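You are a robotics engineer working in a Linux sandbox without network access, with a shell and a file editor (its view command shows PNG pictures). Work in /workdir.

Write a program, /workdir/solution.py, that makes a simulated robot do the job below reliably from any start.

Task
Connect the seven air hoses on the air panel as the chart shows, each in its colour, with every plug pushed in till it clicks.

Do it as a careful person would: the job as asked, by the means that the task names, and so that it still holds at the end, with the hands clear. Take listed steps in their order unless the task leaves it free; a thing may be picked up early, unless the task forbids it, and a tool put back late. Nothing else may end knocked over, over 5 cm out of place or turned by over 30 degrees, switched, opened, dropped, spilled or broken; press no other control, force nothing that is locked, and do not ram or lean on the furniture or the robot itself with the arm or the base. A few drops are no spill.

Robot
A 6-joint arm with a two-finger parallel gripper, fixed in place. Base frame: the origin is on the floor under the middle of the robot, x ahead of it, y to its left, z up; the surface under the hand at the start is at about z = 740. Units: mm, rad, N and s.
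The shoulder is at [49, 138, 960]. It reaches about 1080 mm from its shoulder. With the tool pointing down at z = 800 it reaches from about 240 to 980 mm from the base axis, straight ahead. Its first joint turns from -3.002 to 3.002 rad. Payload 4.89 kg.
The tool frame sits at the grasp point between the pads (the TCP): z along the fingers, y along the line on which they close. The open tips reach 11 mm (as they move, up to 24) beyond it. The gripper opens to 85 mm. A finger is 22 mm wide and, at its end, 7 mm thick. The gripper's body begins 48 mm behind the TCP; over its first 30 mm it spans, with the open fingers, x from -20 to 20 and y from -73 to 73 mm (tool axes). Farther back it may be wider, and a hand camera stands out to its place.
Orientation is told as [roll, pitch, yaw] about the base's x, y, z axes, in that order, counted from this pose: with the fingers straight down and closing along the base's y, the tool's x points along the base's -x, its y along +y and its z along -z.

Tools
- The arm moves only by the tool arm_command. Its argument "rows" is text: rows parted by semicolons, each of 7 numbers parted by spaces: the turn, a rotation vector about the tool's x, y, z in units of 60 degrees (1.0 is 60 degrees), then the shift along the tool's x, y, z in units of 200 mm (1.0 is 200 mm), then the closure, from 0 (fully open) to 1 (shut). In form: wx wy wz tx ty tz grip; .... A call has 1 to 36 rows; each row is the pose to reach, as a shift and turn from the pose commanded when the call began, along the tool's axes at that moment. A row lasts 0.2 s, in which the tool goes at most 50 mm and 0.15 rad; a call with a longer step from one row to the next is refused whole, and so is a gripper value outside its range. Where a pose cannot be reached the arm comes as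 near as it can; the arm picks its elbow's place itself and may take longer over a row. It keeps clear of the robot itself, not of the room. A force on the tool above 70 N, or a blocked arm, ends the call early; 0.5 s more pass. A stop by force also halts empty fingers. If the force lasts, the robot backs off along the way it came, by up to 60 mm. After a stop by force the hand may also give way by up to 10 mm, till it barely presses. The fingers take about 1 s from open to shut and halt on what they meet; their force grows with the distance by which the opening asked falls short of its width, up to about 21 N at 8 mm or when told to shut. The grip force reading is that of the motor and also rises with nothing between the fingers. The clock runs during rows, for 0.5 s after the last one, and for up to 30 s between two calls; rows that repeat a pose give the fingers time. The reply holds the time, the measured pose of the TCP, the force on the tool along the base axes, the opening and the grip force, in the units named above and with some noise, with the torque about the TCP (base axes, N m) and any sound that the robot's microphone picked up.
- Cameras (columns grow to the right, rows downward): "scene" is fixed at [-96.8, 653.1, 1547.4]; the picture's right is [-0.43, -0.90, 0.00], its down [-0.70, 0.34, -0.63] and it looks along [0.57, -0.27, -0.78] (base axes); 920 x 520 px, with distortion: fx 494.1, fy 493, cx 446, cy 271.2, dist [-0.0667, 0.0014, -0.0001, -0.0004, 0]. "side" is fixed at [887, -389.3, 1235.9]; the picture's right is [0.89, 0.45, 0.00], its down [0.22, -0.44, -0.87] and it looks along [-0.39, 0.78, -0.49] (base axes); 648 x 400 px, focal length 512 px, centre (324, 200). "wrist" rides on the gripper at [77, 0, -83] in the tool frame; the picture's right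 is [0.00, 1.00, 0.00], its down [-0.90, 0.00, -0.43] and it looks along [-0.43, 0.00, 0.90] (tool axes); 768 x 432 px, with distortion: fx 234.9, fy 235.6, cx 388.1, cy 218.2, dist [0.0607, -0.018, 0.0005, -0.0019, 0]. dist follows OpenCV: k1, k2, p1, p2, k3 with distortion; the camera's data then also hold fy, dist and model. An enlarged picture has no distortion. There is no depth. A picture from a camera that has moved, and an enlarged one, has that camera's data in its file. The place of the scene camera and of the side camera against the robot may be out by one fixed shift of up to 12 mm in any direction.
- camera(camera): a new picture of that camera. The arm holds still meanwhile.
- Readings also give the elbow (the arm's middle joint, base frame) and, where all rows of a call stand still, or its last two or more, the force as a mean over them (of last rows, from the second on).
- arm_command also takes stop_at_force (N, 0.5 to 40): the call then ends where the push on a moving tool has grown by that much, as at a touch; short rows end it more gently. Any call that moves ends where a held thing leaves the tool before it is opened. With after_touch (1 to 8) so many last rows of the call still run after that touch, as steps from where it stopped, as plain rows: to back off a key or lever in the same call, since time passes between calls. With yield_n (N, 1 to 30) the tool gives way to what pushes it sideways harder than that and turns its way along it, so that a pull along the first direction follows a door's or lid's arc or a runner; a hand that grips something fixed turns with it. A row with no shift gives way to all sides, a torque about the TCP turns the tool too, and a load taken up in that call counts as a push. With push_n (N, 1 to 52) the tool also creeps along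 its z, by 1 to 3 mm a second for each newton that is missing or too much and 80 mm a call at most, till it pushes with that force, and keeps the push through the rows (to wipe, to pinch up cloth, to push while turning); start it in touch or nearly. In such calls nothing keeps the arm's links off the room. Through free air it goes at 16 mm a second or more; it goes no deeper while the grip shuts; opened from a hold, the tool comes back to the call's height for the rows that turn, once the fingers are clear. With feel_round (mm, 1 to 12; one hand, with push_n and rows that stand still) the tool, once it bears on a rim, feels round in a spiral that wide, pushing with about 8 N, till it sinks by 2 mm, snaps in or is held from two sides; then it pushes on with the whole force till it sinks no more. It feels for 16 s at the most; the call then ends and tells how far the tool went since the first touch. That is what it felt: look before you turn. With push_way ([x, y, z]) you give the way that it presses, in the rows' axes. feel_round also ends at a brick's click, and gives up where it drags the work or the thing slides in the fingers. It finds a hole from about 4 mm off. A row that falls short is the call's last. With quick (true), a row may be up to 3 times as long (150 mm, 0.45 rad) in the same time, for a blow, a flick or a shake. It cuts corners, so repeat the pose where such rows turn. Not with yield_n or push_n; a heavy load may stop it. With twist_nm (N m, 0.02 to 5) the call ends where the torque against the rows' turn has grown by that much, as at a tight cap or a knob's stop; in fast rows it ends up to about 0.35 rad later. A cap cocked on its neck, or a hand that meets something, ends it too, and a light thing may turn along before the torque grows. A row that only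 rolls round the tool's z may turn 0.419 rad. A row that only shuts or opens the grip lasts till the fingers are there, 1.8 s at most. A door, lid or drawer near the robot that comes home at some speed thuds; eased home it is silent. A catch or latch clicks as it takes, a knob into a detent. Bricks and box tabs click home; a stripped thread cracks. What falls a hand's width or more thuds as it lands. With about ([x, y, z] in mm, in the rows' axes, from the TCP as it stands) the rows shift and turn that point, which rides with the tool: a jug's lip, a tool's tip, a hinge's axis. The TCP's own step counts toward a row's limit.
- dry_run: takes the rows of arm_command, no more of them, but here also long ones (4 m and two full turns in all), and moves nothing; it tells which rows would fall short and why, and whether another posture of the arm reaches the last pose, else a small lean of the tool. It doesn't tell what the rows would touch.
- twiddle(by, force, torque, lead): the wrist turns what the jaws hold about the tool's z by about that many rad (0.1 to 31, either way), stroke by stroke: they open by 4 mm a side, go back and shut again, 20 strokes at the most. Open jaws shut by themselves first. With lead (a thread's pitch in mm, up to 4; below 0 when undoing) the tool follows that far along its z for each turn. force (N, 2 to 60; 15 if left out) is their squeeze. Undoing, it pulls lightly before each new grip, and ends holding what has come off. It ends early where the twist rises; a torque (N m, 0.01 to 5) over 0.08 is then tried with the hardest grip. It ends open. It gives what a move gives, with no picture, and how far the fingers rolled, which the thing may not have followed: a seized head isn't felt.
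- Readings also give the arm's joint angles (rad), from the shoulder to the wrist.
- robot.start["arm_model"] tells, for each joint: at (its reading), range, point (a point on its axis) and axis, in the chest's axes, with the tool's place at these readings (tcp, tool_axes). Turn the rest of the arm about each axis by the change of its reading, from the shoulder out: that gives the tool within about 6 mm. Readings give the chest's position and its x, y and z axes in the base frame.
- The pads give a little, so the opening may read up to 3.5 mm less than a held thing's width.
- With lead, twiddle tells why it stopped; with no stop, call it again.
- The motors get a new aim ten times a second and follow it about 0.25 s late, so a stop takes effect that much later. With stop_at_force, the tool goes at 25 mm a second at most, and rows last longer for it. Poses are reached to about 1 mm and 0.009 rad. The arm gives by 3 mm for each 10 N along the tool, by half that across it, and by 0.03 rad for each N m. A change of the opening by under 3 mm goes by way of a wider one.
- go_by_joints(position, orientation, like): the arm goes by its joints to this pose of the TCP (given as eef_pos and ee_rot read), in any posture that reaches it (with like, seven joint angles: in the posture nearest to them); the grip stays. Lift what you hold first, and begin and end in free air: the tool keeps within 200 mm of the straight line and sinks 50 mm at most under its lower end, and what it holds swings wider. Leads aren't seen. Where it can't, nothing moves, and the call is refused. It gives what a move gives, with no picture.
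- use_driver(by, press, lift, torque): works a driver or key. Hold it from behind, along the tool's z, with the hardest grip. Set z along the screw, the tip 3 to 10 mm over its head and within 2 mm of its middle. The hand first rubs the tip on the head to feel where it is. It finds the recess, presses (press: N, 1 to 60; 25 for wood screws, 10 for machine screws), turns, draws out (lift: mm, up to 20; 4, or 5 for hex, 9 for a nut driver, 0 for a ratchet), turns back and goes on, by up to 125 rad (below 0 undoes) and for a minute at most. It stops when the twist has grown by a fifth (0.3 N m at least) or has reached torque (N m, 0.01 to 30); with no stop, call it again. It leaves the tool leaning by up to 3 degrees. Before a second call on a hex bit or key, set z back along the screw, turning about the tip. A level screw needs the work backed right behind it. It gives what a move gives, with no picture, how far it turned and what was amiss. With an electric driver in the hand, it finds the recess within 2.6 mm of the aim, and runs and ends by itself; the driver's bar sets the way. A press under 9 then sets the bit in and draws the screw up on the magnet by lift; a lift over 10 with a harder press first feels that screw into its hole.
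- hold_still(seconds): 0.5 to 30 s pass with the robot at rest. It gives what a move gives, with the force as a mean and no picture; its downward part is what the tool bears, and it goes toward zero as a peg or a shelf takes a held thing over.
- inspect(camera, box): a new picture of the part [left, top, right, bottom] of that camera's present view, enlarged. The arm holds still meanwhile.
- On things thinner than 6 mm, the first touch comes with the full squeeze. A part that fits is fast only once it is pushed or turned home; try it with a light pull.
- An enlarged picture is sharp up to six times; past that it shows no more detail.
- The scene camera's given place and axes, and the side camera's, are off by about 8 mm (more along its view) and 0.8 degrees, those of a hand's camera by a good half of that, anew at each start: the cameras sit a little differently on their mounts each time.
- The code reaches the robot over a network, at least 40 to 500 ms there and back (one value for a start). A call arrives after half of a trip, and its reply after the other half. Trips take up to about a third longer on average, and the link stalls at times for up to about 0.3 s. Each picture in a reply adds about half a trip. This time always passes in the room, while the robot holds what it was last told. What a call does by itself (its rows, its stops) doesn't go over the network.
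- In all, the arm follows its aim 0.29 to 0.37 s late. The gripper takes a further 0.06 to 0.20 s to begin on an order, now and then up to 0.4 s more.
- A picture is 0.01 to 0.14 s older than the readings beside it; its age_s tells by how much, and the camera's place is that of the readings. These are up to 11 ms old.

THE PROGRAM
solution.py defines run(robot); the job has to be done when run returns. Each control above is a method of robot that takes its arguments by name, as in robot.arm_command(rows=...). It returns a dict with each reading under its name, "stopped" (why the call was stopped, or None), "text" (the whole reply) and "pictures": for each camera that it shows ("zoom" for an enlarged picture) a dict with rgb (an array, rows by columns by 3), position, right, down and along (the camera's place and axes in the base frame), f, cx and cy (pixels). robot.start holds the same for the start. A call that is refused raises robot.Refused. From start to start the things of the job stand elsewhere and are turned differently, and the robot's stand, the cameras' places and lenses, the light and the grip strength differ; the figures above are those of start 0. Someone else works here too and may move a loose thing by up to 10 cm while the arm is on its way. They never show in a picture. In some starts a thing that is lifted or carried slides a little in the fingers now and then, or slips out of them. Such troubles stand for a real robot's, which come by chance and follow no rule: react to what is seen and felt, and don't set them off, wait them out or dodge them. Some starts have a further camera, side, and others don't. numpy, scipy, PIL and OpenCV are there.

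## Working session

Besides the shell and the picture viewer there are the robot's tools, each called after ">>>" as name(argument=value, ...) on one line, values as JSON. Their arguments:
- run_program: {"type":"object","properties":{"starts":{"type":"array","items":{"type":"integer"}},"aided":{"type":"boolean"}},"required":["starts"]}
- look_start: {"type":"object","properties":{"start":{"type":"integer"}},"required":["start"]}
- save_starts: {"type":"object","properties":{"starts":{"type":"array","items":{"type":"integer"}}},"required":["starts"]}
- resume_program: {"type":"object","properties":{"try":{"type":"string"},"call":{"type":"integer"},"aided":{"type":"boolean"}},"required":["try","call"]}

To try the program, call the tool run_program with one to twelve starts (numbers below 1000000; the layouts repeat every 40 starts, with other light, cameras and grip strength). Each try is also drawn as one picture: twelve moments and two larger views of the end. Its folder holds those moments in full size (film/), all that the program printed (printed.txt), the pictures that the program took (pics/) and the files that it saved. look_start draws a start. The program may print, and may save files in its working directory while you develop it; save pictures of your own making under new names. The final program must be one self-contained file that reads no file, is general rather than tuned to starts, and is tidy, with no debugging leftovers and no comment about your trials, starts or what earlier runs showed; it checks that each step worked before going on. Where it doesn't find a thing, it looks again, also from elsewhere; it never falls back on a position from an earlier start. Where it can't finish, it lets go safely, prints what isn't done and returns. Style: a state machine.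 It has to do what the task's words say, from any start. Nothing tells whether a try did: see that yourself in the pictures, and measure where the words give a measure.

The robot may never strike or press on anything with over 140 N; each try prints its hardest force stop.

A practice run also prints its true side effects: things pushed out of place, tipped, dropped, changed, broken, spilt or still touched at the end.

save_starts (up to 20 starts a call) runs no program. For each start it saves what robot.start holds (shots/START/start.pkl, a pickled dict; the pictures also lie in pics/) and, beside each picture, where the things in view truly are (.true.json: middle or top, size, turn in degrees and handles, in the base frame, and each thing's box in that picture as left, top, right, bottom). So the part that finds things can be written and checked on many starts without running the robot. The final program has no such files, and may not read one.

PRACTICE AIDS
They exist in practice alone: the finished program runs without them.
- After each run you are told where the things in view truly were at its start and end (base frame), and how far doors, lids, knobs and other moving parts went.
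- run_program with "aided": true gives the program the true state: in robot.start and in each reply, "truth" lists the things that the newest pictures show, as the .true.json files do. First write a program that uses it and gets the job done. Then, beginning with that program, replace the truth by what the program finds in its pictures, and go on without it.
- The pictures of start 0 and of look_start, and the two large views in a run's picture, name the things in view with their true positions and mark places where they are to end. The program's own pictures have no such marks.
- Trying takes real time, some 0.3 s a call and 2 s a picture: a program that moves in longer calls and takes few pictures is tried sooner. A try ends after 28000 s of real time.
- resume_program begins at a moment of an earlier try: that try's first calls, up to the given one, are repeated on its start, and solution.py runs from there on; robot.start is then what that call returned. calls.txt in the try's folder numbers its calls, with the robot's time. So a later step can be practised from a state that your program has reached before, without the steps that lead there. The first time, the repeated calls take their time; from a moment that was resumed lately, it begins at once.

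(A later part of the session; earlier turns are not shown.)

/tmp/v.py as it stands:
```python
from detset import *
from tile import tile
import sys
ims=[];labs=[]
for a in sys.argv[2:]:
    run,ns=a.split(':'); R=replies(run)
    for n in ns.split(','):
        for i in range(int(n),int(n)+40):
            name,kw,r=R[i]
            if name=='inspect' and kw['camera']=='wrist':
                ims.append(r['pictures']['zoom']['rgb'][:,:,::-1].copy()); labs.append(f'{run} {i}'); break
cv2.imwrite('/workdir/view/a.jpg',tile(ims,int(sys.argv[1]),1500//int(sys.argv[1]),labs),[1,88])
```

View /workdir/view/a.jpg

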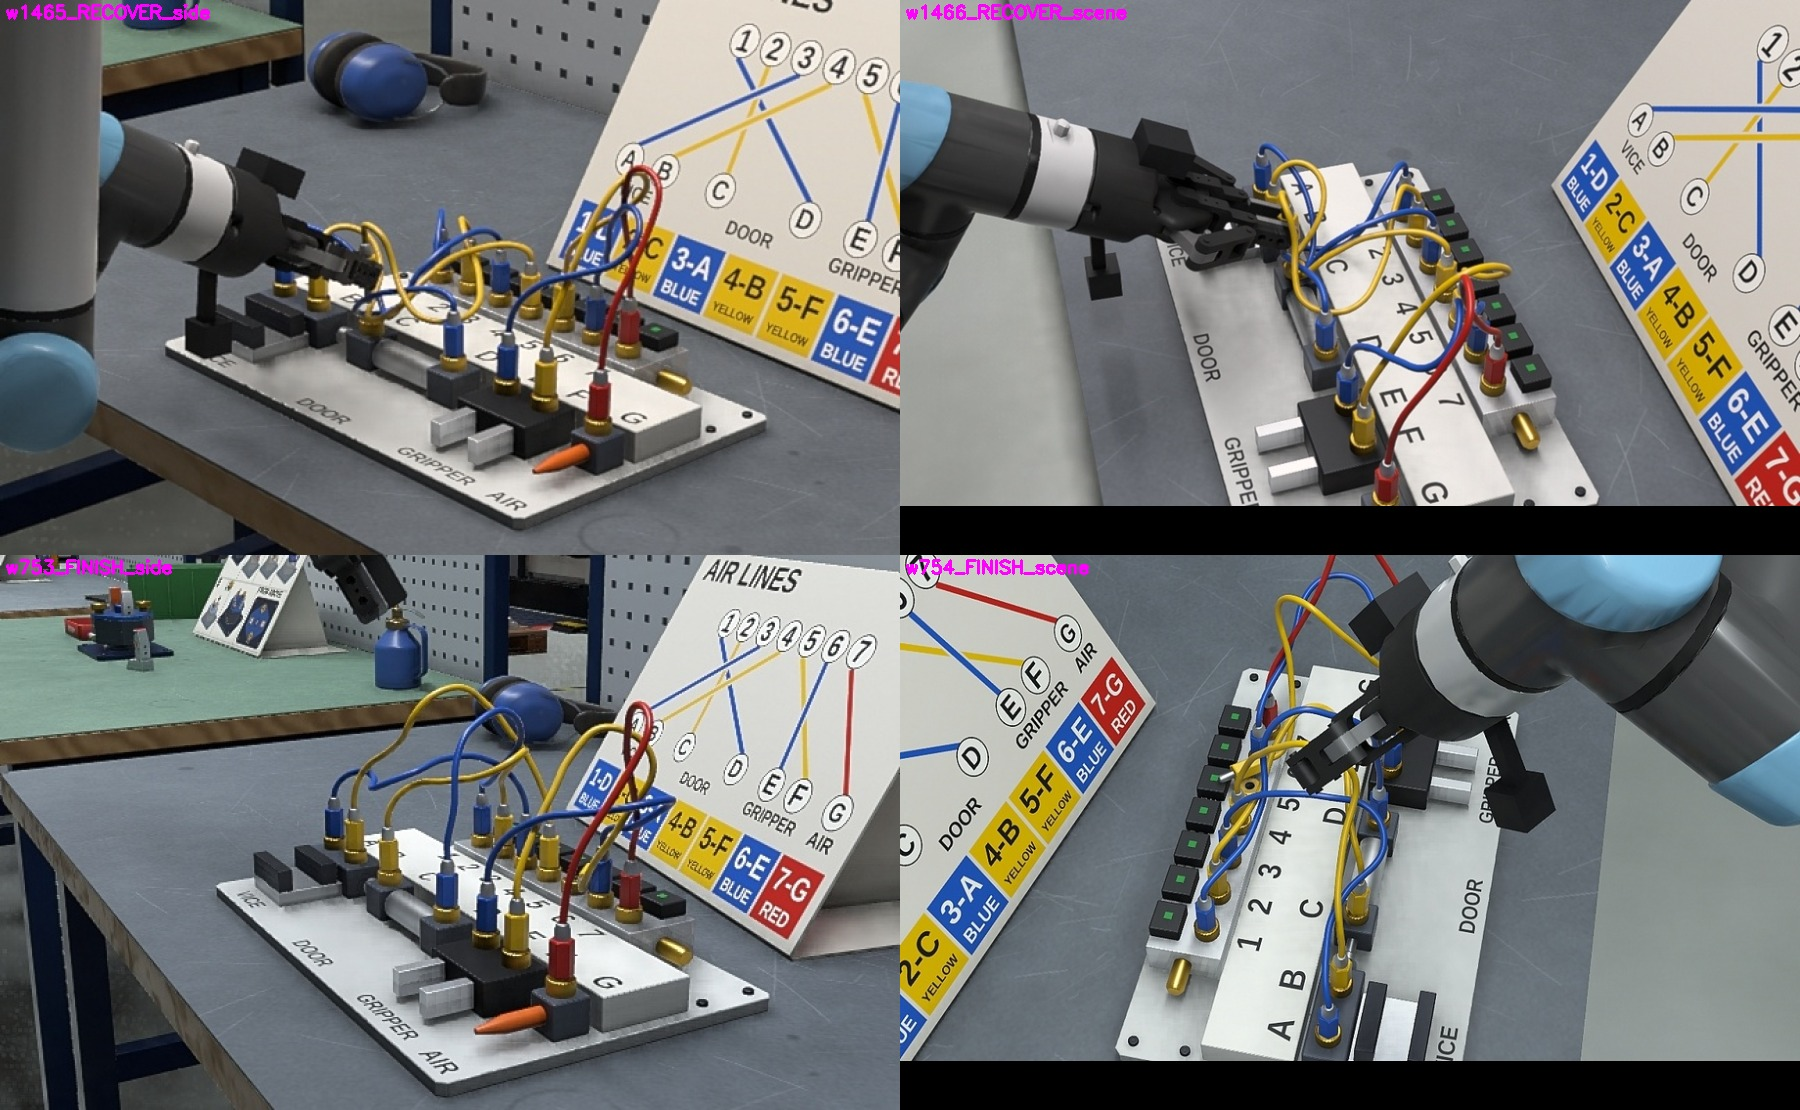

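```bash
cd /workdir && grep -v "located\|bite" runs/027_start111/log.txt | sed -n '60,215p' | cut -c1-150; grep -n "POPPED\|DROPPED" runs/027_start1*/log.txt
```

```text
   press -12 [ 0.   0.4 -8. ] [-3.04  0.21  7.94] False
   press -16 [ -0.2   0.4 -12.3] [-2.49 -0.82  9.31] True
[134] t=273 real=307 RELEASE 6E held [-1.79 -0.   25.93] slant 45 gap 15.5
[137] t=277 real=310 NOTE_END 6E 
   free [ 120. -224.   12.]
[140] t=284 real=316 NEXT_HOSE 6E 
[140] t=284 real=316 SEARCH 5F 
[142] t=289 real=321 SIGHT 5F 
[144] t=292 real=323 MEASURE 5F 
[146] t=296 real=327 GRASP 5F (-304.8 -195.5 6.7) yaw -1 pitch 0 m1.00
[153] t=308 real=338 CARRY 5F held [-1.42 -0.   24.53] slant 45 gap 16.1
   DROPPED 5 [-321. -195.  392.]
CARRY: the fingers have lost their hold
[156] t=316 real=348 RECOVER 5F held [-1.42 -0.   24.53] slant 45 gap 0.0
[161] t=321 real=354 SEARCH 5F 
[164] t=328 real=361 SIGHT 5F 
[166] t=331 real=364 MEASURE 5F 
[168] t=335 real=367 GRASP 5F (-342.1 -178.2 6.5) yaw -99 pitch -0 m0.90
[175] t=347 real=379 CARRY 5F held [-1.08  0.   25.18] slant 45 gap 15.9
[178] t=363 real=396 INSERT 5F held [-1.08  0.   25.18] slant 45 gap 15.9
   press 13 [-0.1 -0.  13.4] [ 0.   1.  -0.1] False
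   press 6 [-0.1  0.   6.2] [-0.6 -0.1  0.1] False
   press 2.5 [-0.3  0.   2.1] [ 0.11  0.2  -0.12] False
   press -4 [-0.6  0.3 -2.7] [-0.28  1.92  1.23] False
   press -8 [-0.6  0.5 -5.9] [-1.35  2.86  3.07] False
   press -12 [-0.5  0.4 -7.6] [-1.95  2.65  6.46] False
   press -16 [-0.5  0.6 -9.1] [-3.29  1.87 11.46] False
   press -20 [ -0.7   0.4 -13.3] [-2.6   2.14 11.99] True
[186] t=374 real=405 RELEASE 5F held [-1.08  0.   25.18] slant 45 gap 15.9
   free [  35. -240.    0.]
[189] t=379 real=408 NEXT_HOSE 5F 
[189] t=379 real=408 SIGHT 5F 
[192] t=386 real=413 MEASURE 5F 
[194] t=390 real=415 GRASP 5F (20.8 -257.7 6.6) yaw -96 pitch 3 m0.89
[201] t=402 real=421 CARRY 5F held [ 1.52 -0.   24.02] slant 61 gap 16.2
   DROPPED F [  34. -240.  110.]
CARRY: the fingers have lost their hold
[205] t=409 real=430 RECOVER 5F held [ 1.52 -0.   24.02] slant 61 gap 0.0
[210] t=415 real=434 SEARCH 5F 
[213] t=420 real=437 SIGHT 5F 
[215] t=423 real=440 MEASURE 5F 
[217] t=427 real=443 GRASP 5F (59.1 -259.8 7.6) yaw -80 pitch 3 m0.85
[224] t=439 real=450 CARRY 5F held [ 2.1   0.   22.99] slant 61 gap 15.9
[226] t=446 real=458 INSERT 5F held [ 2.1   0.   22.99] slant 61 gap 15.9
   press 13 [-0.2 -1.1 13.5] [-0.3  0.7 -0.1] False
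   press 6 [-0.5  0.1  6.4] [ 0.2  0.1 -0.6] False
   press 2.5 [0.7 0.5 2.3] [-0.12 -0.64 -0.07] False
   press -4 [-0.3 -0.3 -3.2] [-0.07 -0.61  1.45] False
   press -8 [-0.4 -0.3 -6.9] [ 0.5  -0.04  4.39] False
   press -12 [-0.3 -0.1 -8.5] [ 0.16 -0.23  9.36] False
   press -16 [ -0.3  -0.1 -12.6] [-1.22 -1.83  8.99] True
[233] t=456 real=467 RELEASE 5F held [ 2.1   0.   22.99] slant 61 gap 15.9
   UNPLUGGED 5 True
[243] t=476 real=479 NEXT_HOSE 5F 
[243] t=476 real=479 CHECK 5F 
   check 5 0.2
   check F 0.82
   check 6 0.98
   check 7 0.87
   check G 0.85
   check 5 0.88
[248] t=486 real=489 NEXT_HOSE 5F 
[248] t=486 real=489 SIGHT 6E 
[250] t=489 real=492 MEASURE 6E 
[252] t=493 real=496 GRASP 6E (119.3 -221.0 8.6) yaw -105 pitch 14 m0.91
[259] t=506 real=505 CARRY 6E held [-0.12 -0.   25.61] slant 55 gap 16.4
[261] t=512 real=517 INSERT 6E held [-0.12 -0.   25.61] slant 55 gap 16.4
   press 13 [ 0.2 -0.5 13.8] [ 0.6 -0.2 -0.2] False
   press 6 [-0.1  0.7  6.2] [-1.4  0.   0. ] False
   press 2.5 [-0.  -0.5  2.2] [-0.05  0.15 -0.23] False
   press -4 [-0.4 -0.6 -3.2] [-0.55 -0.16  1.94] False
   press -8 [-0.3 -0.8 -6.7] [-0.43  0.19  4.35] False
   press -12 [-0.1 -0.7 -8.2] [-0.42  0.39  8.66] False
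   press -16 [ -0.2  -0.6 -12.8] [-0.16  0.65  9.48] True
[268] t=522 real=532 RELEASE 6E held [-0.12 -0.   25.61] slant 55 gap 16.4
   POPPED E True
[273] t=530 real=543 NEXT_HOSE 6E 
[273] t=530 real=543 CHECK 6E 
   check 5 0.18
   check F 0.8
   check 6 1.0
   check E 0.0
   check 7 0.92
   check G 0.9
   check 5 0.65
   check E 0.0
   check E 0.0
   check E 0.0
The blue plug has come out of socket E
   free [  86. -106.   45.]
[282] t=544 real=559 NEXT_HOSE 6E 
[282] t=544 real=559 SIGHT 6E 
[284] t=547 real=561 MEASURE 6E 
[286] t=550 real=564 GRASP 6E (43.7 -139.2 22.5) yaw -162 pitch 28 m0.91
[293] t=562 real=575 CARRY 6E held [ 1.11 -0.   24.79] slant 61 gap 15.4
[295] t=568 real=590 INSERT 6E held [ 1.11 -0.   24.79] slant 61 gap 13.9
   press 13 [ 0.3 -0.6 13.7] [-0.3  0.  -1.1] False
   press 6 [-0.6 -0.7  6.6] [ 0.7  0.5 -0.2] False
   press 2.5 [0.1 0.5 2.4] [0.33 0.07 0.01] False
   press -4 [0.  0.3 0.7] [-0.61 -0.08  9.  ] False
   press 5 [-0.7 -2.   5.4] [0.  0.6 0. ] False
   press 2.5 [ 0.5 -2.5  2.3] [-0.03 -0.26  0.07] False
   press -4 [-0.5 -2.4 -2.8] [-2.95 -1.23  2.46] False
   press -8 [-0.3 -2.4 -6.1] [-1.06 -0.12  4.02] False
   press -12 [-0.3 -2.4 -7.4] [-4.1  -1.26  8.9 ] False
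   press -16 [ -0.5  -2.7 -11.7] [-4.76 -0.02  9.33] True
[306] t=583 real=617 RELEASE 6E held [ 1.11 -0.   24.79] slant 61 gap 13.9
[309] t=587 real=621 NEXT_HOSE 6E 
[309] t=587 real=621 SEARCH 4B 
[312] t=593 real=628 SIGHT 4B 
[314] t=596 real=632 MEASURE 4B 
[316] t=600 real=636 GRASP 4B (-287.7 27.8 6.6) yaw -19 pitch 1 m0.92
[323] t=611 real=645 MOVE_HOSE 4B held [ 3.32 -0.   17.57] slant 90 gap 16.5
[329] t=632 real=673 SIGHT 4B 
[332] t=638 real=677 MEASURE 4B 
[334] t=642 real=680 GRASP 4B (-264.8 -90.7 7.2) yaw -13 pitch 3 m0.96
[341] t=653 real=687 CARRY 4B held [-2.31 -0.   24.55] slant 45 gap 16.2
[345] t=672 real=722 INSERT 4B held [-2.31 -0.   24.55] slant 45 gap 16.2
   press 13 [ 0.6 -0.4 14. ] [-0.1  0.5  0.5] False
   press 6 [-0.5 -0.5  5.5] [ 0.   0.1 -0.2] False
   press 2.5 [0.1 0.6 2.5] [-0.21 -0.14 -0.23] False
   press -4 [-0.9  0.4 -3.1] [1.06 2.47 1.57] False
   press -8 [-1.1  0.5 -5.7] [0.12 3.2  3.16] False
   press -12 [-0.8  0.5 -7.5] [0.17 2.5  6.64] False
   press -16 [ -0.8   0.4 -11.2] [-1.17  1.6   9.79] False
   press -20 [ -0.7   0.5 -13. ] [-1.55  1.04 12.72] True
[353] t=683 real=739 RELEASE 4B held [-2.31 -0.   24.55] slant 45 gap 16.2
[356] t=688 real=745 NOTE_END 4B 
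   free [  13. -217.    7.]
[359] t=695 real=752 NEXT_HOSE 4B 
[359] t=695 real=752 SEARCH 3A 
[363] t=704 real=766 SIGHT 3A 
[365] t=708 real=772 MEASURE 3A 
[367] t=714 real=780 GRASP 3A (254.4 -10.3 6.8) yaw 168 pitch -1 m1.00
[374] t=726 real=793 CARRY 3A held [-0.84 -0.   25.04] slant 45 gap 15.7
[377] t=742 real=824 INSERT 3A held [-0.84 -0.   25.04] slant 45 gap 15.7
   press 13 [ 0.  -0.9 14. ] [-0.6 -0.5 -1.1] False
   press 6 [-0.4  0.5  6.6] [-0.2  0.6  0.2] False
   press 2.5 [0.2 0.3 2.5] [ 0.13 -0.16 -0.29] False
   press -4 [-0.4  0.  -2.8] [0.28 2.15 2.27] False
   press -8 [-0.4  0.1 -6.4] [-1.47  1.92  3.63] False
   press -12 [-0.6  0.2 -8.2] [-2.34  1.18  9.45] False
   press -16 [ -0.5   0.3 -12.5] [-0.81  2.68  9.28] True
[384] t=751 real=841 RELEASE 3A held [-0.84 -0.   25.04] slant 45 gap 15.7
[387] t=756 real=846 NOTE_END 3A 
   free [ -83. -260.    7.]
[390] t=763 real=853 NEXT_HOSE 3A 
[390] t=763 real=853 SEARCH 2C 
[394] t=772 real=863 SIGHT 2C 
[396] t=775 real=867 MEASURE 2C 
[398] t=780 real=872 GRASP 2C (304.3 -63.7 6.9) yaw 150 pitch 1 m0.91
[405] t=791 real=883 CARRY 2C held [-1.36  0.   24.34] slant 45 gap 16.0
[408] t=808 real=918 INSERT 2C held [-1.36  0.   24.34] slant 45 gap 16.0
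   press 13 [ 0.6 -0.3 14.1] [-0.1  0.2 -0.2] False
   press 6 [-0.7  0.1  6.8] [-0.9  1.5 -0.7] False
   press 2.5 [ 0.5 -0.3  2.2] [-0.07  0.19 -0.21] False
runs/027_start107/log.txt:86:   DROPPED 5 [-289. -196.  353.]
runs/027_start107/log.txt:207:   DROPPED 4 [  13. -194.  298.]
runs/027_start107/log.txt:387:   DROPPED A [-143. -214.  109.]
runs/027_start107/log.txt:447:   DROPPED D [ -38. -167.  110.]
runs/027_start107/log.txt:471:   POPPED D True
runs/027_start110/log.txt:35:   DROPPED G [ 179. -189.   80.]
runs/027_start110/log.txt:130:   DROPPED 5 [  8. -52. 134.]
runs/027_start110/log.txt:188:   POPPED E True
runs/027_start110/log.txt:234:   DROPPED 4 [-276. -190.  200.]
runs/027_start110/log.txt:383:   DROPPED A [-176. -110.  161.]
runs/027_start111/log.txt:54:   DROPPED 6 [-176. -116.  388.]
runs/027_start111/log.txt:95:   DROPPED 5 [-321. -195.  392.]
runs/027_start111/log.txt:127:   DROPPED F [  34. -240.  110.]
runs/027_start111/log.txt:175:   POPPED E True
runs/027_start111/log.txt:393:   DROPPED D [  30. -143.  111.]
runs/027_start112/log.txt:54:   DROPPED 6 [ 62. -75. 173.]
runs/027_start112/log.txt:100:   DROPPED 5 [-123. -206.  372.]
runs/027_start112/log.txt:213:   DROPPED E [ 102. -212.  110.]
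runs/027_start112/log.txt:237:   POPPED E True
runs/027_start112/log.txt:622:   DROPPED C [ -66. -173.   85.]
```

```bash
cd /workdir && dev/py /tmp/v.py 2 027_start111:748,751,273,275 && cat src/c_arm.py
```

```text
# ------------------------------------------------------------------ the arm

FULL_GAP = 85.0
FINGER_TIP, FINGER_HALF_WIDTH = 24.0, 11.0
# By how many mm the arm gives way to each newton.
GIVE = 0.27


class Kinematics:
    """Joint angles and link places of the arm, elbow up, from the robot's own model."""

    def __init__(self, start):
        model = start["arm_model"]
        point, self.limits = np.array(model["point"]), np.array(model["range"])[[1, 3, 4, 6]]
        radial, across = heading(model["at"][0]), np.array(model["axis"][1])
        self.base = np.array(start["chest position"]) + point[0]

        def in_plane(v):
            return float(np.hypot(v @ radial, v[2]))

        self.upper, self.fore = in_plane(point[3] - point[1]), in_plane(point[4] - point[3])
        self.offset = float((point[5] - point[0]) @ across)
        last, tcp = point[6] - point[5], np.array(model["tcp"]) - point[5]
        tool_z = np.array(model["axis"][6])
        self.link = float(np.linalg.norm(last - tool_z * (last @ tool_z)))
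        self.tool = float(tcp @ tool_z)

    def wrist(self, p, z):
        """The wrist's middle, the arm plane's radial and normal, and the wrist link's direction."""
        middle = p - z * self.tool
        out = middle - self.base
        radial = heading(azimuth(out) - np.arcsin(min(1.0, self.offset / np.hypot(*out[:2]))))
        across = np.array([-radial[1], radial[0], 0.0])
        return middle, radial, across, unit(np.cross(z, across))

    def roll(self, pose):
        """The last joint's angle."""
        link = self.wrist(pose.p, pose.R[:, 2])[3]
        return float(np.arctan2(link @ pose.R[:, 1], -link @ pose.R[:, 0]))

    def rolled(self, p, z, roll):
        """The pose at p with this tool z and this angle of the last joint."""
        return Pose(p, axes_from(z, -self.wrist(p, z)[3]) @ turn(UP, roll))

    def links(self, pose, spare=12.0):
        """Spheres (x, y, z, radius) round the wrist and forearm, or None if out of reach."""
        middle, radial, across, link = self.wrist(pose.p, pose.R[:, 2])
        second = middle - link * self.link
        first = second - across * self.offset
        out, rise = (first - self.base) @ radial, first[2] - self.base[2]
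        span = np.hypot(out, rise)
        if not 190 < span < self.upper + self.fore - spare or out < 100 or abs(pose.R[:, 2] @ across) > 0.92:
            return None
        bend = np.arccos((span ** 2 - self.upper ** 2 - self.fore ** 2) / (2 * self.upper * self.fore))
        lift = np.arctan2(out, rise) - np.arctan2(self.fore * np.sin(bend), self.upper + self.fore * np.cos(bend))
        pitch = lift + bend - np.arctan2(-link[2], link @ radial)
        angles = np.array([lift, bend, wrap(pitch - 1.8) + 1.8, self.roll(pose)])
        meets_body = lift < -0.38 + 0.22 * max(0.0, azimuth(radial) - 0.45)
        if meets_body or np.any(angles < self.limits[:, 0] + 0.05) or np.any(angles > self.limits[:, 1] - 0.05):
            return None
        elbow = self.base + self.upper * (radial * np.sin(lift) + UP * np.cos(lift))
        places = [middle, middle - pose.R[:, 2] * 25, second, second - link * 20, (first + second) / 2, first,
                  0.75 * first + 0.25 * elbow, (first + elbow) / 2]
        return np.c_[places, [48, 48, 48, 48, 45, 56, 45, 45]]


@lru_cache(maxsize=None)
def hand_spheres(gap):
    """Spheres (x, y, z, radius) in the tool frame that cover the hand; fingertips first."""
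    half, drop = gap / 2, 13 * (gap / FULL_GAP) ** 3
    spheres = [(x, side * (half + 3.5), 20.5 - drop, 3.5) for side in (-1, 1) for x in (-8, -3, 3, 8)]
    spheres += [(x, side * (half + y), FINGER_TIP - drop, 0) for side in (-1, 1) for y in (0, 7)
                for x in (-FINGER_HALF_WIDTH, FINGER_HALF_WIDTH)]
    for side in (-1, 1):
        spheres += [(x, side * (half + 6.5), z - drop, 6.5) for x in (-5, 5) for z in (11, 3, -5, -13)]
        for k in (0, 1 / 3, 2 / 3, 1):
            for x in (-9, 9):
                spheres.append((x, side * ((half + 7) * (1 - k) + 13 * k), -24 - drop * (1 - k) - 50 * k, 9))
                spheres.append((x, side * ((half + 27) * (1 - k) + (54 + half / 5) * k), -26 - 42 * k, 9))
        spheres += [(0, side * 12, -67, 19), (0, side * 28, -85, 19), (-43, side * 7, -96, 17),
                    (-43, side * 7, -110, 17)]
    spheres += [(*heading(a)[:2] * 24, -116, 16) for a in np.arange(0, 6.2, np.pi / 4)]
    spheres += [(0, 0, z, 41) for z in (-140, -165, -190, -215)]
    return np.array(spheres + [(54, 0, -114, 11), (81, 0, -101, 20)], float)


class Arm:
    """Moves the tool along paths of poses and takes pictures."""

    def __init__(self, robot):
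        self.robot, self.kinematics = robot, Kinematics(robot.start)
        self.clicked = self.popped = False
        self.take(robot.start)
        self.aim, self.closure = self.pose, 1 - min(1.0, self.gap / FULL_GAP)
        self.first_views = {name: View(picture) for name, picture in robot.start["pictures"].items()}
        self.lens = self.pose.seeing(self.first_views["wrist"].given)
        self.mount, self.gains = np.zeros(6), None

    def take(self, reply):
        self.reply = reply
        self.pose = Pose(np.array(reply["eef_pos"], float),
                         Rotation.from_euler("xyz", reply["ee_rot"]).as_matrix() @ TOOL_DOWN)
        self.gap = float(reply["finger_gap"])
        self.force = np.array(reply.get("mean force", reply["wrist_force"]), float)
        heard = " ".join(line for line in reply["text"].splitlines() if line.startswith("heard"))
        self.clicked |= "snap" in heard or "click" in heard
        self.popped |= "pop" in heard

    def send(self, poses, gap=None, **options):
        """One call with a row for each pose. True unless something stopped it."""
        if gap is not None:
            self.closure = max(0.0, 1 - gap / FULL_GAP)
        rows = [[*Rotation.from_matrix(self.aim.R.T @ pose.R).as_rotvec() / (np.pi / 3),
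                 *self.aim.local(pose.p) / 200, self.closure] for pose in poses]
        self.take(self.robot.arm_command(rows="; ".join(" ".join(f"{v:.5f}" for v in row) for row in rows),
                                         **options))
        stopped = bool(self.reply["stopped"]) or "out of reach" in self.reply["text"]
        resting = len(poses) > 1 and poses[-1] is poses[-2] and np.linalg.norm(self.force) < 2
        astray = np.linalg.norm(self.pose.p - poses[-1].p) > 5 or turn_between(self.pose, poses[-1]) > 0.03
        self.aim = self.pose if stopped or resting and astray else poses[-1]
        return not stopped

    def between(self, a, b, share):
        """A pose on the way from a to b that keeps the last joint inside its range."""
        za, zb = a.R[:, 2], b.R[:, 2]
        z = turn(unit(np.cross(za, zb)), angle_between(za, zb) * share) @ za
        roll = self.kinematics.roll(a) * (1 - share) + self.kinematics.roll(b) * share
        return self.kinematics.rolled(a.p + (b.p - a.p) * share, z, roll)

    def trace(self, poses, step, swing):
        """The path through the poses, cut into pieces of at most `step` mm and `swing` rad."""
        path = [poses[0]]
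        for a, b in zip(poses, poses[1:]):
            count = max(1, int(np.ceil(max(np.linalg.norm(b.p - a.p) / step, turn_between(a, b) / swing,
                                           abs(self.kinematics.roll(b) - self.kinematics.roll(a)) / swing))))
            path += [self.between(a, b, k / count) for k in range(1, count + 1)]
        return path

    def move(self, *poses, speed=220.0, gap=None, rest=0, **options):
        """Goes through the poses, easing in and out. True unless something stopped it."""
        step, swing = speed * 0.2, min(0.135, 0.03 + speed / 1500)
        path = self.trace([self.aim, *poses], step / 6, swing / 6)
        done = np.cumsum([0] + [max(np.linalg.norm(b.p - a.p) / step, turn_between(a, b) / swing)
                                for a, b in zip(path, path[1:])])
        ramp = 2 if speed > 60 else 0
        count = max(1, int(np.ceil(done[-1] + min(ramp, done[-1]))))
        pace = np.minimum(np.minimum(np.arange(1, count + 1), np.arange(count, 0, -1)) / (ramp + 1), 1)
        rows = []
        for at in np.interp(np.cumsum(pace) / pace.sum() * done[-1], done, np.arange(len(path)))[:-1]:
            k = min(int(at), len(path) - 2)
            rows.append(self.between(path[k], path[k + 1], at - k))
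        rows += [poses[-1]] * (1 + rest)
        return all(self.send(rows[k:k + 36], gap, **options) for k in range(0, len(rows), 36))

    def home_in(self, goal):
        """Closes in on the goal along the fingers, making good the error of their tips stage by stage.

        Where they meet something they stop and ease off. Returns how far short of the goal they are.
        """
        shift, tips, ahead = np.zeros(3), UP * FINGER_TIP, goal.R[:, 2]
        for distance, speed in ((12, 55), (4, 55), (0, 20)):
            stage = goal.shifted(-ahead * distance)
            if not self.move(stage.shifted(shift), speed=speed):
                return np.inf
            if np.linalg.norm(self.force) > 3.5:
                self.move(self.aim.shifted(self.force * GIVE), speed=20)
                break
            shift += stage.apply(tips) - self.pose.apply(tips)
        return (goal.apply(tips) - self.pose.apply(tips)) @ ahead

    def grip(self, gap):
        self.send([self.aim] * 2, gap)

    def camera_view(self, pose):
        """What the hand camera would cover with the tool at this pose (no pixels)."""
        view = View.__new__(View)
        view.__dict__.update(self.first_views["wrist"].__dict__, given=pose.carrying(self.lens), cache={})
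        view.remount(self.mount)
        return view

    def looking_at(self, target, distance, bearing, zenith, raised=0.2):
        """The tool pose that puts the camera `distance` from the target, toward `bearing` and
        `zenith` off the vertical, with the target `raised` rad above the picture's middle."""
        side = np.cross(UP, heading(bearing))
        lens = axes_from(turn(side, zenith + raised) @ -UP, -side)
        place = target + turn(side, zenith) @ UP * distance
        R = lens @ self.lens.R.T
        return Pose(place - R @ self.lens.p, R)

    def picture(self, points=None, margin=0.0):
        """A hand camera picture, enlarged on the points if there are any."""
        if points is None:
            return self.hand_view(self.robot.camera(camera="wrist")["pictures"]["wrist"])
        view, points = self.camera_view(self.pose), np.reshape(points, (-1, 3))
        pixels, pad = view.project(points), margin * view.pixels_per_mm(points.mean(0))
        low, high = np.clip(pixels.min(0) - pad, 0, view.size), np.clip(pixels.max(0) + pad, 0, view.size)
        half = view.size / 2 * np.clip(((high - low) / view.size).max(), 1 / 6, 0.9)
        middle = np.clip((low + high) / 2, half, view.size - half)
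        box = [int(round(v)) for v in (*(middle - half), *(middle + half))]
        return self.hand_view(self.robot.inspect(camera="wrist", box=box)["pictures"]["zoom"])

    def all_views(self):
        """A new picture from each camera."""
        return [View(self.robot.camera(camera=name)["pictures"][name]) for name in self.first_views]

    def hand_view(self, picture):
        """Places the camera by the tool's own reading, so that eye and hand share one frame."""
        return View({**picture, "position": self.pose.apply(self.lens.p)}, self.mount, self.gains)


def turn_between(a, b):
    return float(np.arccos(np.clip(((a.R * b.R).sum() - 1) / 2, -1, 1)))
```

View /workdir/view/a.jpg

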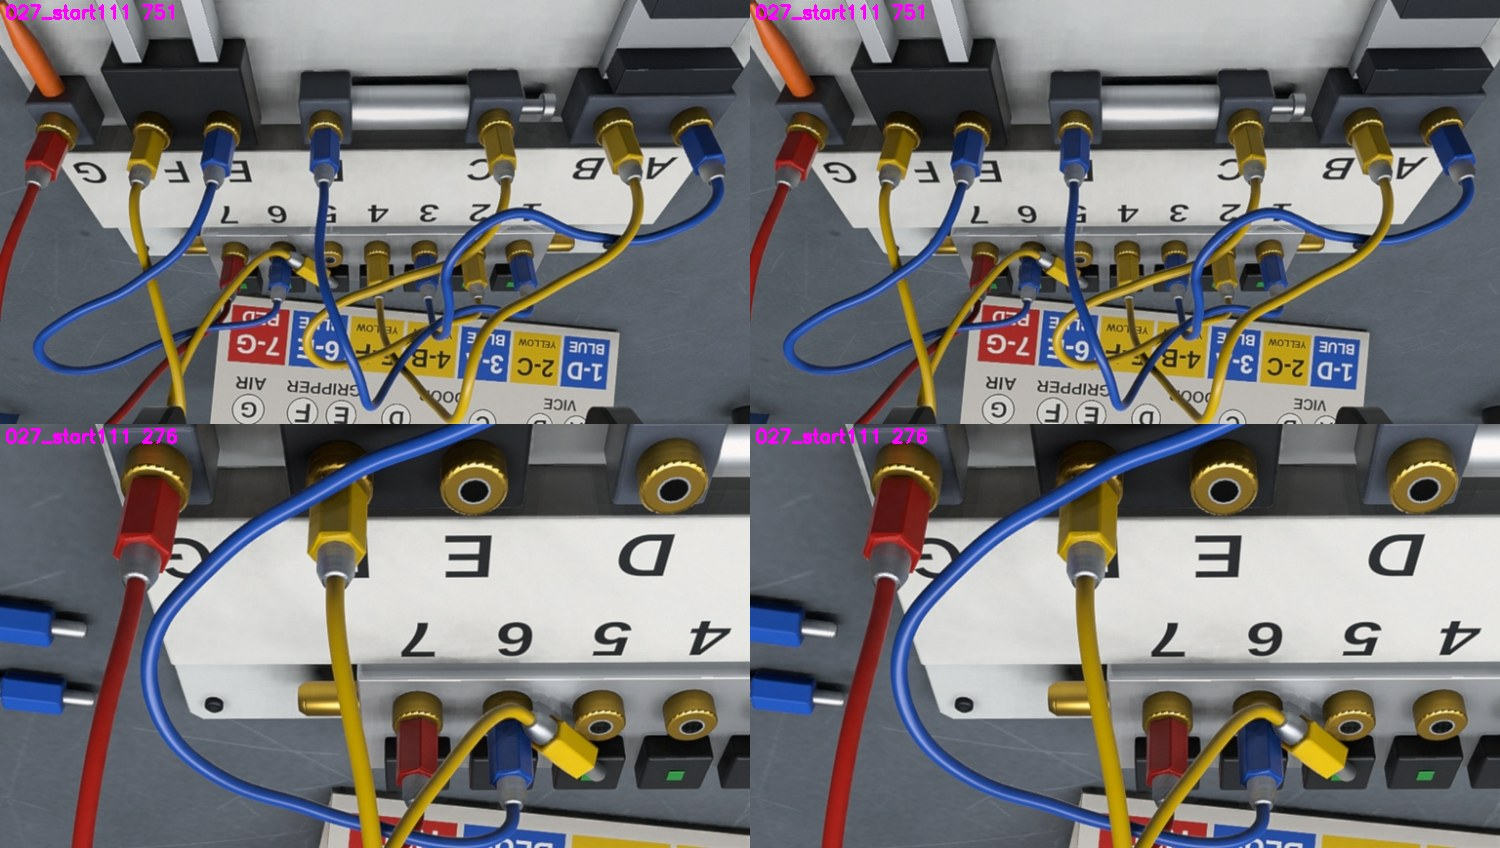

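```bash
cd /workdir && cat src/b_panel.py | sed -n 1,260p; cat dev/detset.py | head -60; cat dev/state.py
```

```text
# ------------------------------------------------------------------ finding the panel

def panel_pattern(cell, yaw):
    """The panel seen from above: its brightness, its brass, and where the pattern counts."""
    span = np.arange(-250, 250 + cell / 2, cell)
    u, v, _ = np.moveaxis(grid(span, span, 0) @ turn(UP, yaw) + [0, -75, 0], -1, 0)
    light = np.full(u.shape, 0.45, np.float32)
    for u0, u1, v0, v1, _, shade in PANEL_PARTS:
        light[(u > u0) & (u < u1) & (v > v0) & (v < v1)] = shade
    brass = np.zeros(u.shape, np.float32)
    for s in SOCKETS.values():
        brass += np.exp(-((u - s[0]) ** 2 + (v - s[1]) ** 2) / 130)
    area = (np.abs(u) < 205) & (v > -185) & (v < 55)
    return light, brass, area.astype(np.float32)


def correlation(image, pattern, area):
    pattern = (pattern - np.average(pattern, weights=area)) * area
    total = cv2.matchTemplate(image, area, cv2.TM_CCORR)
    spread = cv2.matchTemplate(image * image, area, cv2.TM_CCORR) - total ** 2 / area.sum()
    return (cv2.matchTemplate(image, pattern, cv2.TM_CCORR)
            / np.sqrt((np.maximum(spread, 0) + 1e-4 * area.sum()) * (pattern ** 2).sum()))


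def match_panel(view, middle, reach, yaws, cell):
    """The best place for the panel within `reach` of `middle`, and how well it matches (0 to 1)."""
    span = np.arange(-reach - 250, reach + 250 + cell / 2, cell / 2)
    top = view.sample(view.balanced(), grid(middle[0] + span, middle[1] + span, BENCH_Z + 42))
    brass = np.clip(brassiness(top) - cv2.blur(brassiness(top), (int(40 / cell) * 2 + 1,) * 2), 0, None)
    light, brass = (cv2.GaussianBlur(image.astype(np.float32), (0, 0), 1.5)[::2, ::2].copy()
                    for image in (top.mean(-1) / 255, brass))
    best = (-1.0, None)
    for yaw in yaws:
        want_light, want_brass, area = panel_pattern(cell, yaw)
        score = (correlation(light, want_light, area) + correlation(brass, want_brass, area)) / 2
        row, col = np.unravel_index(score.argmax(), score.shape)
        if score[row, col] > best[0]:
            found = upright(middle[0] - reach + col * cell, middle[1] - reach + row * cell, BENCH_Z, yaw)
            best = (float(score[row, col]), Pose(found.apply([0, 75, 0]), found.R))
    return best


def find_panel(view):
    """Searches all the bench within the arm's reach."""
    _, rough = match_panel(view, np.zeros(2), 1000, np.radians(np.arange(0, 360, 5)), 10)
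    return refind_panel(view, rough, 30, 6)


def refind_panel(view, panel, reach, degrees):
    yaws = panel.yaw + np.radians(np.arange(-degrees, degrees + 0.1, 0.75))
    return match_panel(view, panel.apply([0, -75, 0]), reach, yaws, 2.5)


def measure_socket(view, near, reach):
    """The pixel of the middle of a socket's bore, or None where it isn't seen cleanly."""
    scale = view.pixels_per_mm(near)
    if not view.inside(view.project(near), (RING_RADIUS + 2) * scale):
        return None
    if "brass" not in view.cache:
        view.cache["brass"] = brassiness(view.balanced()).astype(np.float32)
    brass = view.cache["brass"]
    angles = np.linspace(0, 2 * np.pi, 36, endpoint=False)
    ring = np.c_[np.cos(angles), np.sin(angles), 0 * angles]
    span = np.arange(-reach, reach + 0.1, 0.6)
    spots = (near + grid(span, span, 0)).reshape(-1, 1, 3)
    rise = (view.sample(brass, spots + ring[::2] * (BORE_RADIUS + 1.6))
            - view.sample(brass, spots + ring[::2] * (BORE_RADIUS - 1.6)))
    middle = spots[(rise.mean(1) - 0.7 * rise.std(1)).argmax(), 0]
    radii = np.linspace(BORE_RADIUS - 2, BORE_RADIUS + 2, 33)
    for _ in range(3):
        profile = view.sample(brass, middle + ring[:, None] * radii[:, None])
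        slope = np.clip(np.diff(profile, axis=1), 0, None) ** 2
        edge = (slope * (radii[1:] + radii[:-1]) / 2).sum(1) / (slope.sum(1) + 1e-12)
        terms = np.c_[ring[:, :2], np.ones(len(ring))]
        fit = np.linalg.lstsq(terms, edge, rcond=None)[0]
        middle = middle + [fit[0], fit[1], 0]
    contrast = profile[:, -4:].mean(1) - profile[:, :4].mean(1)
    clean = (np.std(terms @ fit - edge) < 0.2 and abs(fit[2] - BORE_RADIUS) < 0.6
             and contrast.min() > 0.08)
    return view.project(middle) if clean else None


def fit_panel(sightings, panel, mount):
    """The panel's pose and the hand camera's mounting error that explain the sockets seen.

    `sightings` lists (view, socket name, pixel). Also returns each sighting's error in mm.
    """
    views = list({id(view): view for view, _, _ in sightings}.values())
    groups = [[i for i, s in enumerate(sightings) if s[0] is view] for view in views]
    sockets = np.array([SOCKETS[name] for _, name, _ in sightings])
    pixels = np.array([pixel for _, _, pixel in sightings])
    scale = np.array([view.pixels_per_mm(panel.apply(SOCKETS[name])) for view, name, _ in sightings])

    def errors(x):
        places, error = upright(*x[:4]).apply(sockets), np.zeros_like(pixels)
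        for view, members in zip(views, groups):
            view.remount(x[4:])
            error[members] = (view.project(places[members]) - pixels[members]) / scale[members, None]
        return error

    def misfit(x):
        return np.r_[errors(x).ravel(), x[4:7] / 60, x[7:] * 10, (x[2] - BENCH_Z) / 100]

    x = least_squares(misfit, np.r_[panel.p, panel.yaw, mount], loss="soft_l1", f_scale=0.2,
                      x_scale=[1, 1, 1, 0.005, 1, 1, 1, 0.005, 0.005, 0.005]).x
    return upright(*x[:4]), x[4:], np.linalg.norm(errors(x), axis=1)

"""recorded search / sight pictures with the room as it was"""
from state import *
import os,re
def pl(room,plug): return '(%.0f %.0f %.0f y%.0f p%.0f)'%(*room.panel.local(plug.p),np.degrees(S.wrap(S.azimuth(plug.R[:,2])-room.panel.yaw)),-np.degrees(np.arcsin(plug.R[2,2])))
def views(run):
    R=replies(run); marks=[(int(m[1]),m[2]) for l in open(f'/workdir/runs/{run}/log.txt') if (m:=re.match(r'\[(\d+)\] \S+ \S+ (\w+)',l))]
    st=sorted(os.listdir(f'/workdir/runs/{run}/st'))
    for (n,state),(n2,_) in zip(marks,marks[1:]):
        if state not in('SEARCH','SIGHT','MEASURE','GRASP'): continue
        j=job(run,[f for f in st if int(f[:3])<=n][-1][:-4]); j.arm.popped=False
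        for i in range(n+1,n2+1):
            name,kw,r=R[i]
            if name=='inspect' and kw['camera']=='wrist':
                j.arm.take(next(R[k][2] for k in range(i,0,-1) if R[k][0]=='arm_command'))
                yield i,state,j,j.arm.hand_view(r['pictures']['zoom'])
import sys,pickle; sys.path.insert(0,'/workdir/dev')
from lib import *
import mod; S=mod.load()
class U(pickle.Unpickler):
    def persistent_load(s,i): return getattr(S,i[1]) if i[0]=='cls' else None if i[0]=='robot' else np.zeros(i[1],i[2]) if i[0]=='zeros' else S.State[i[1]]
def job(run,name): return U(open(glob.glob(f'/workdir/runs/{run}/st/{name}*.pkl')[0],'rb')).load()[0]
def pose(r): return S.Pose(np.array(r['eef_pos']),Rot.from_euler('xyz',r['ee_rot']).as_matrix()@S.TOOL_DOWN)
```

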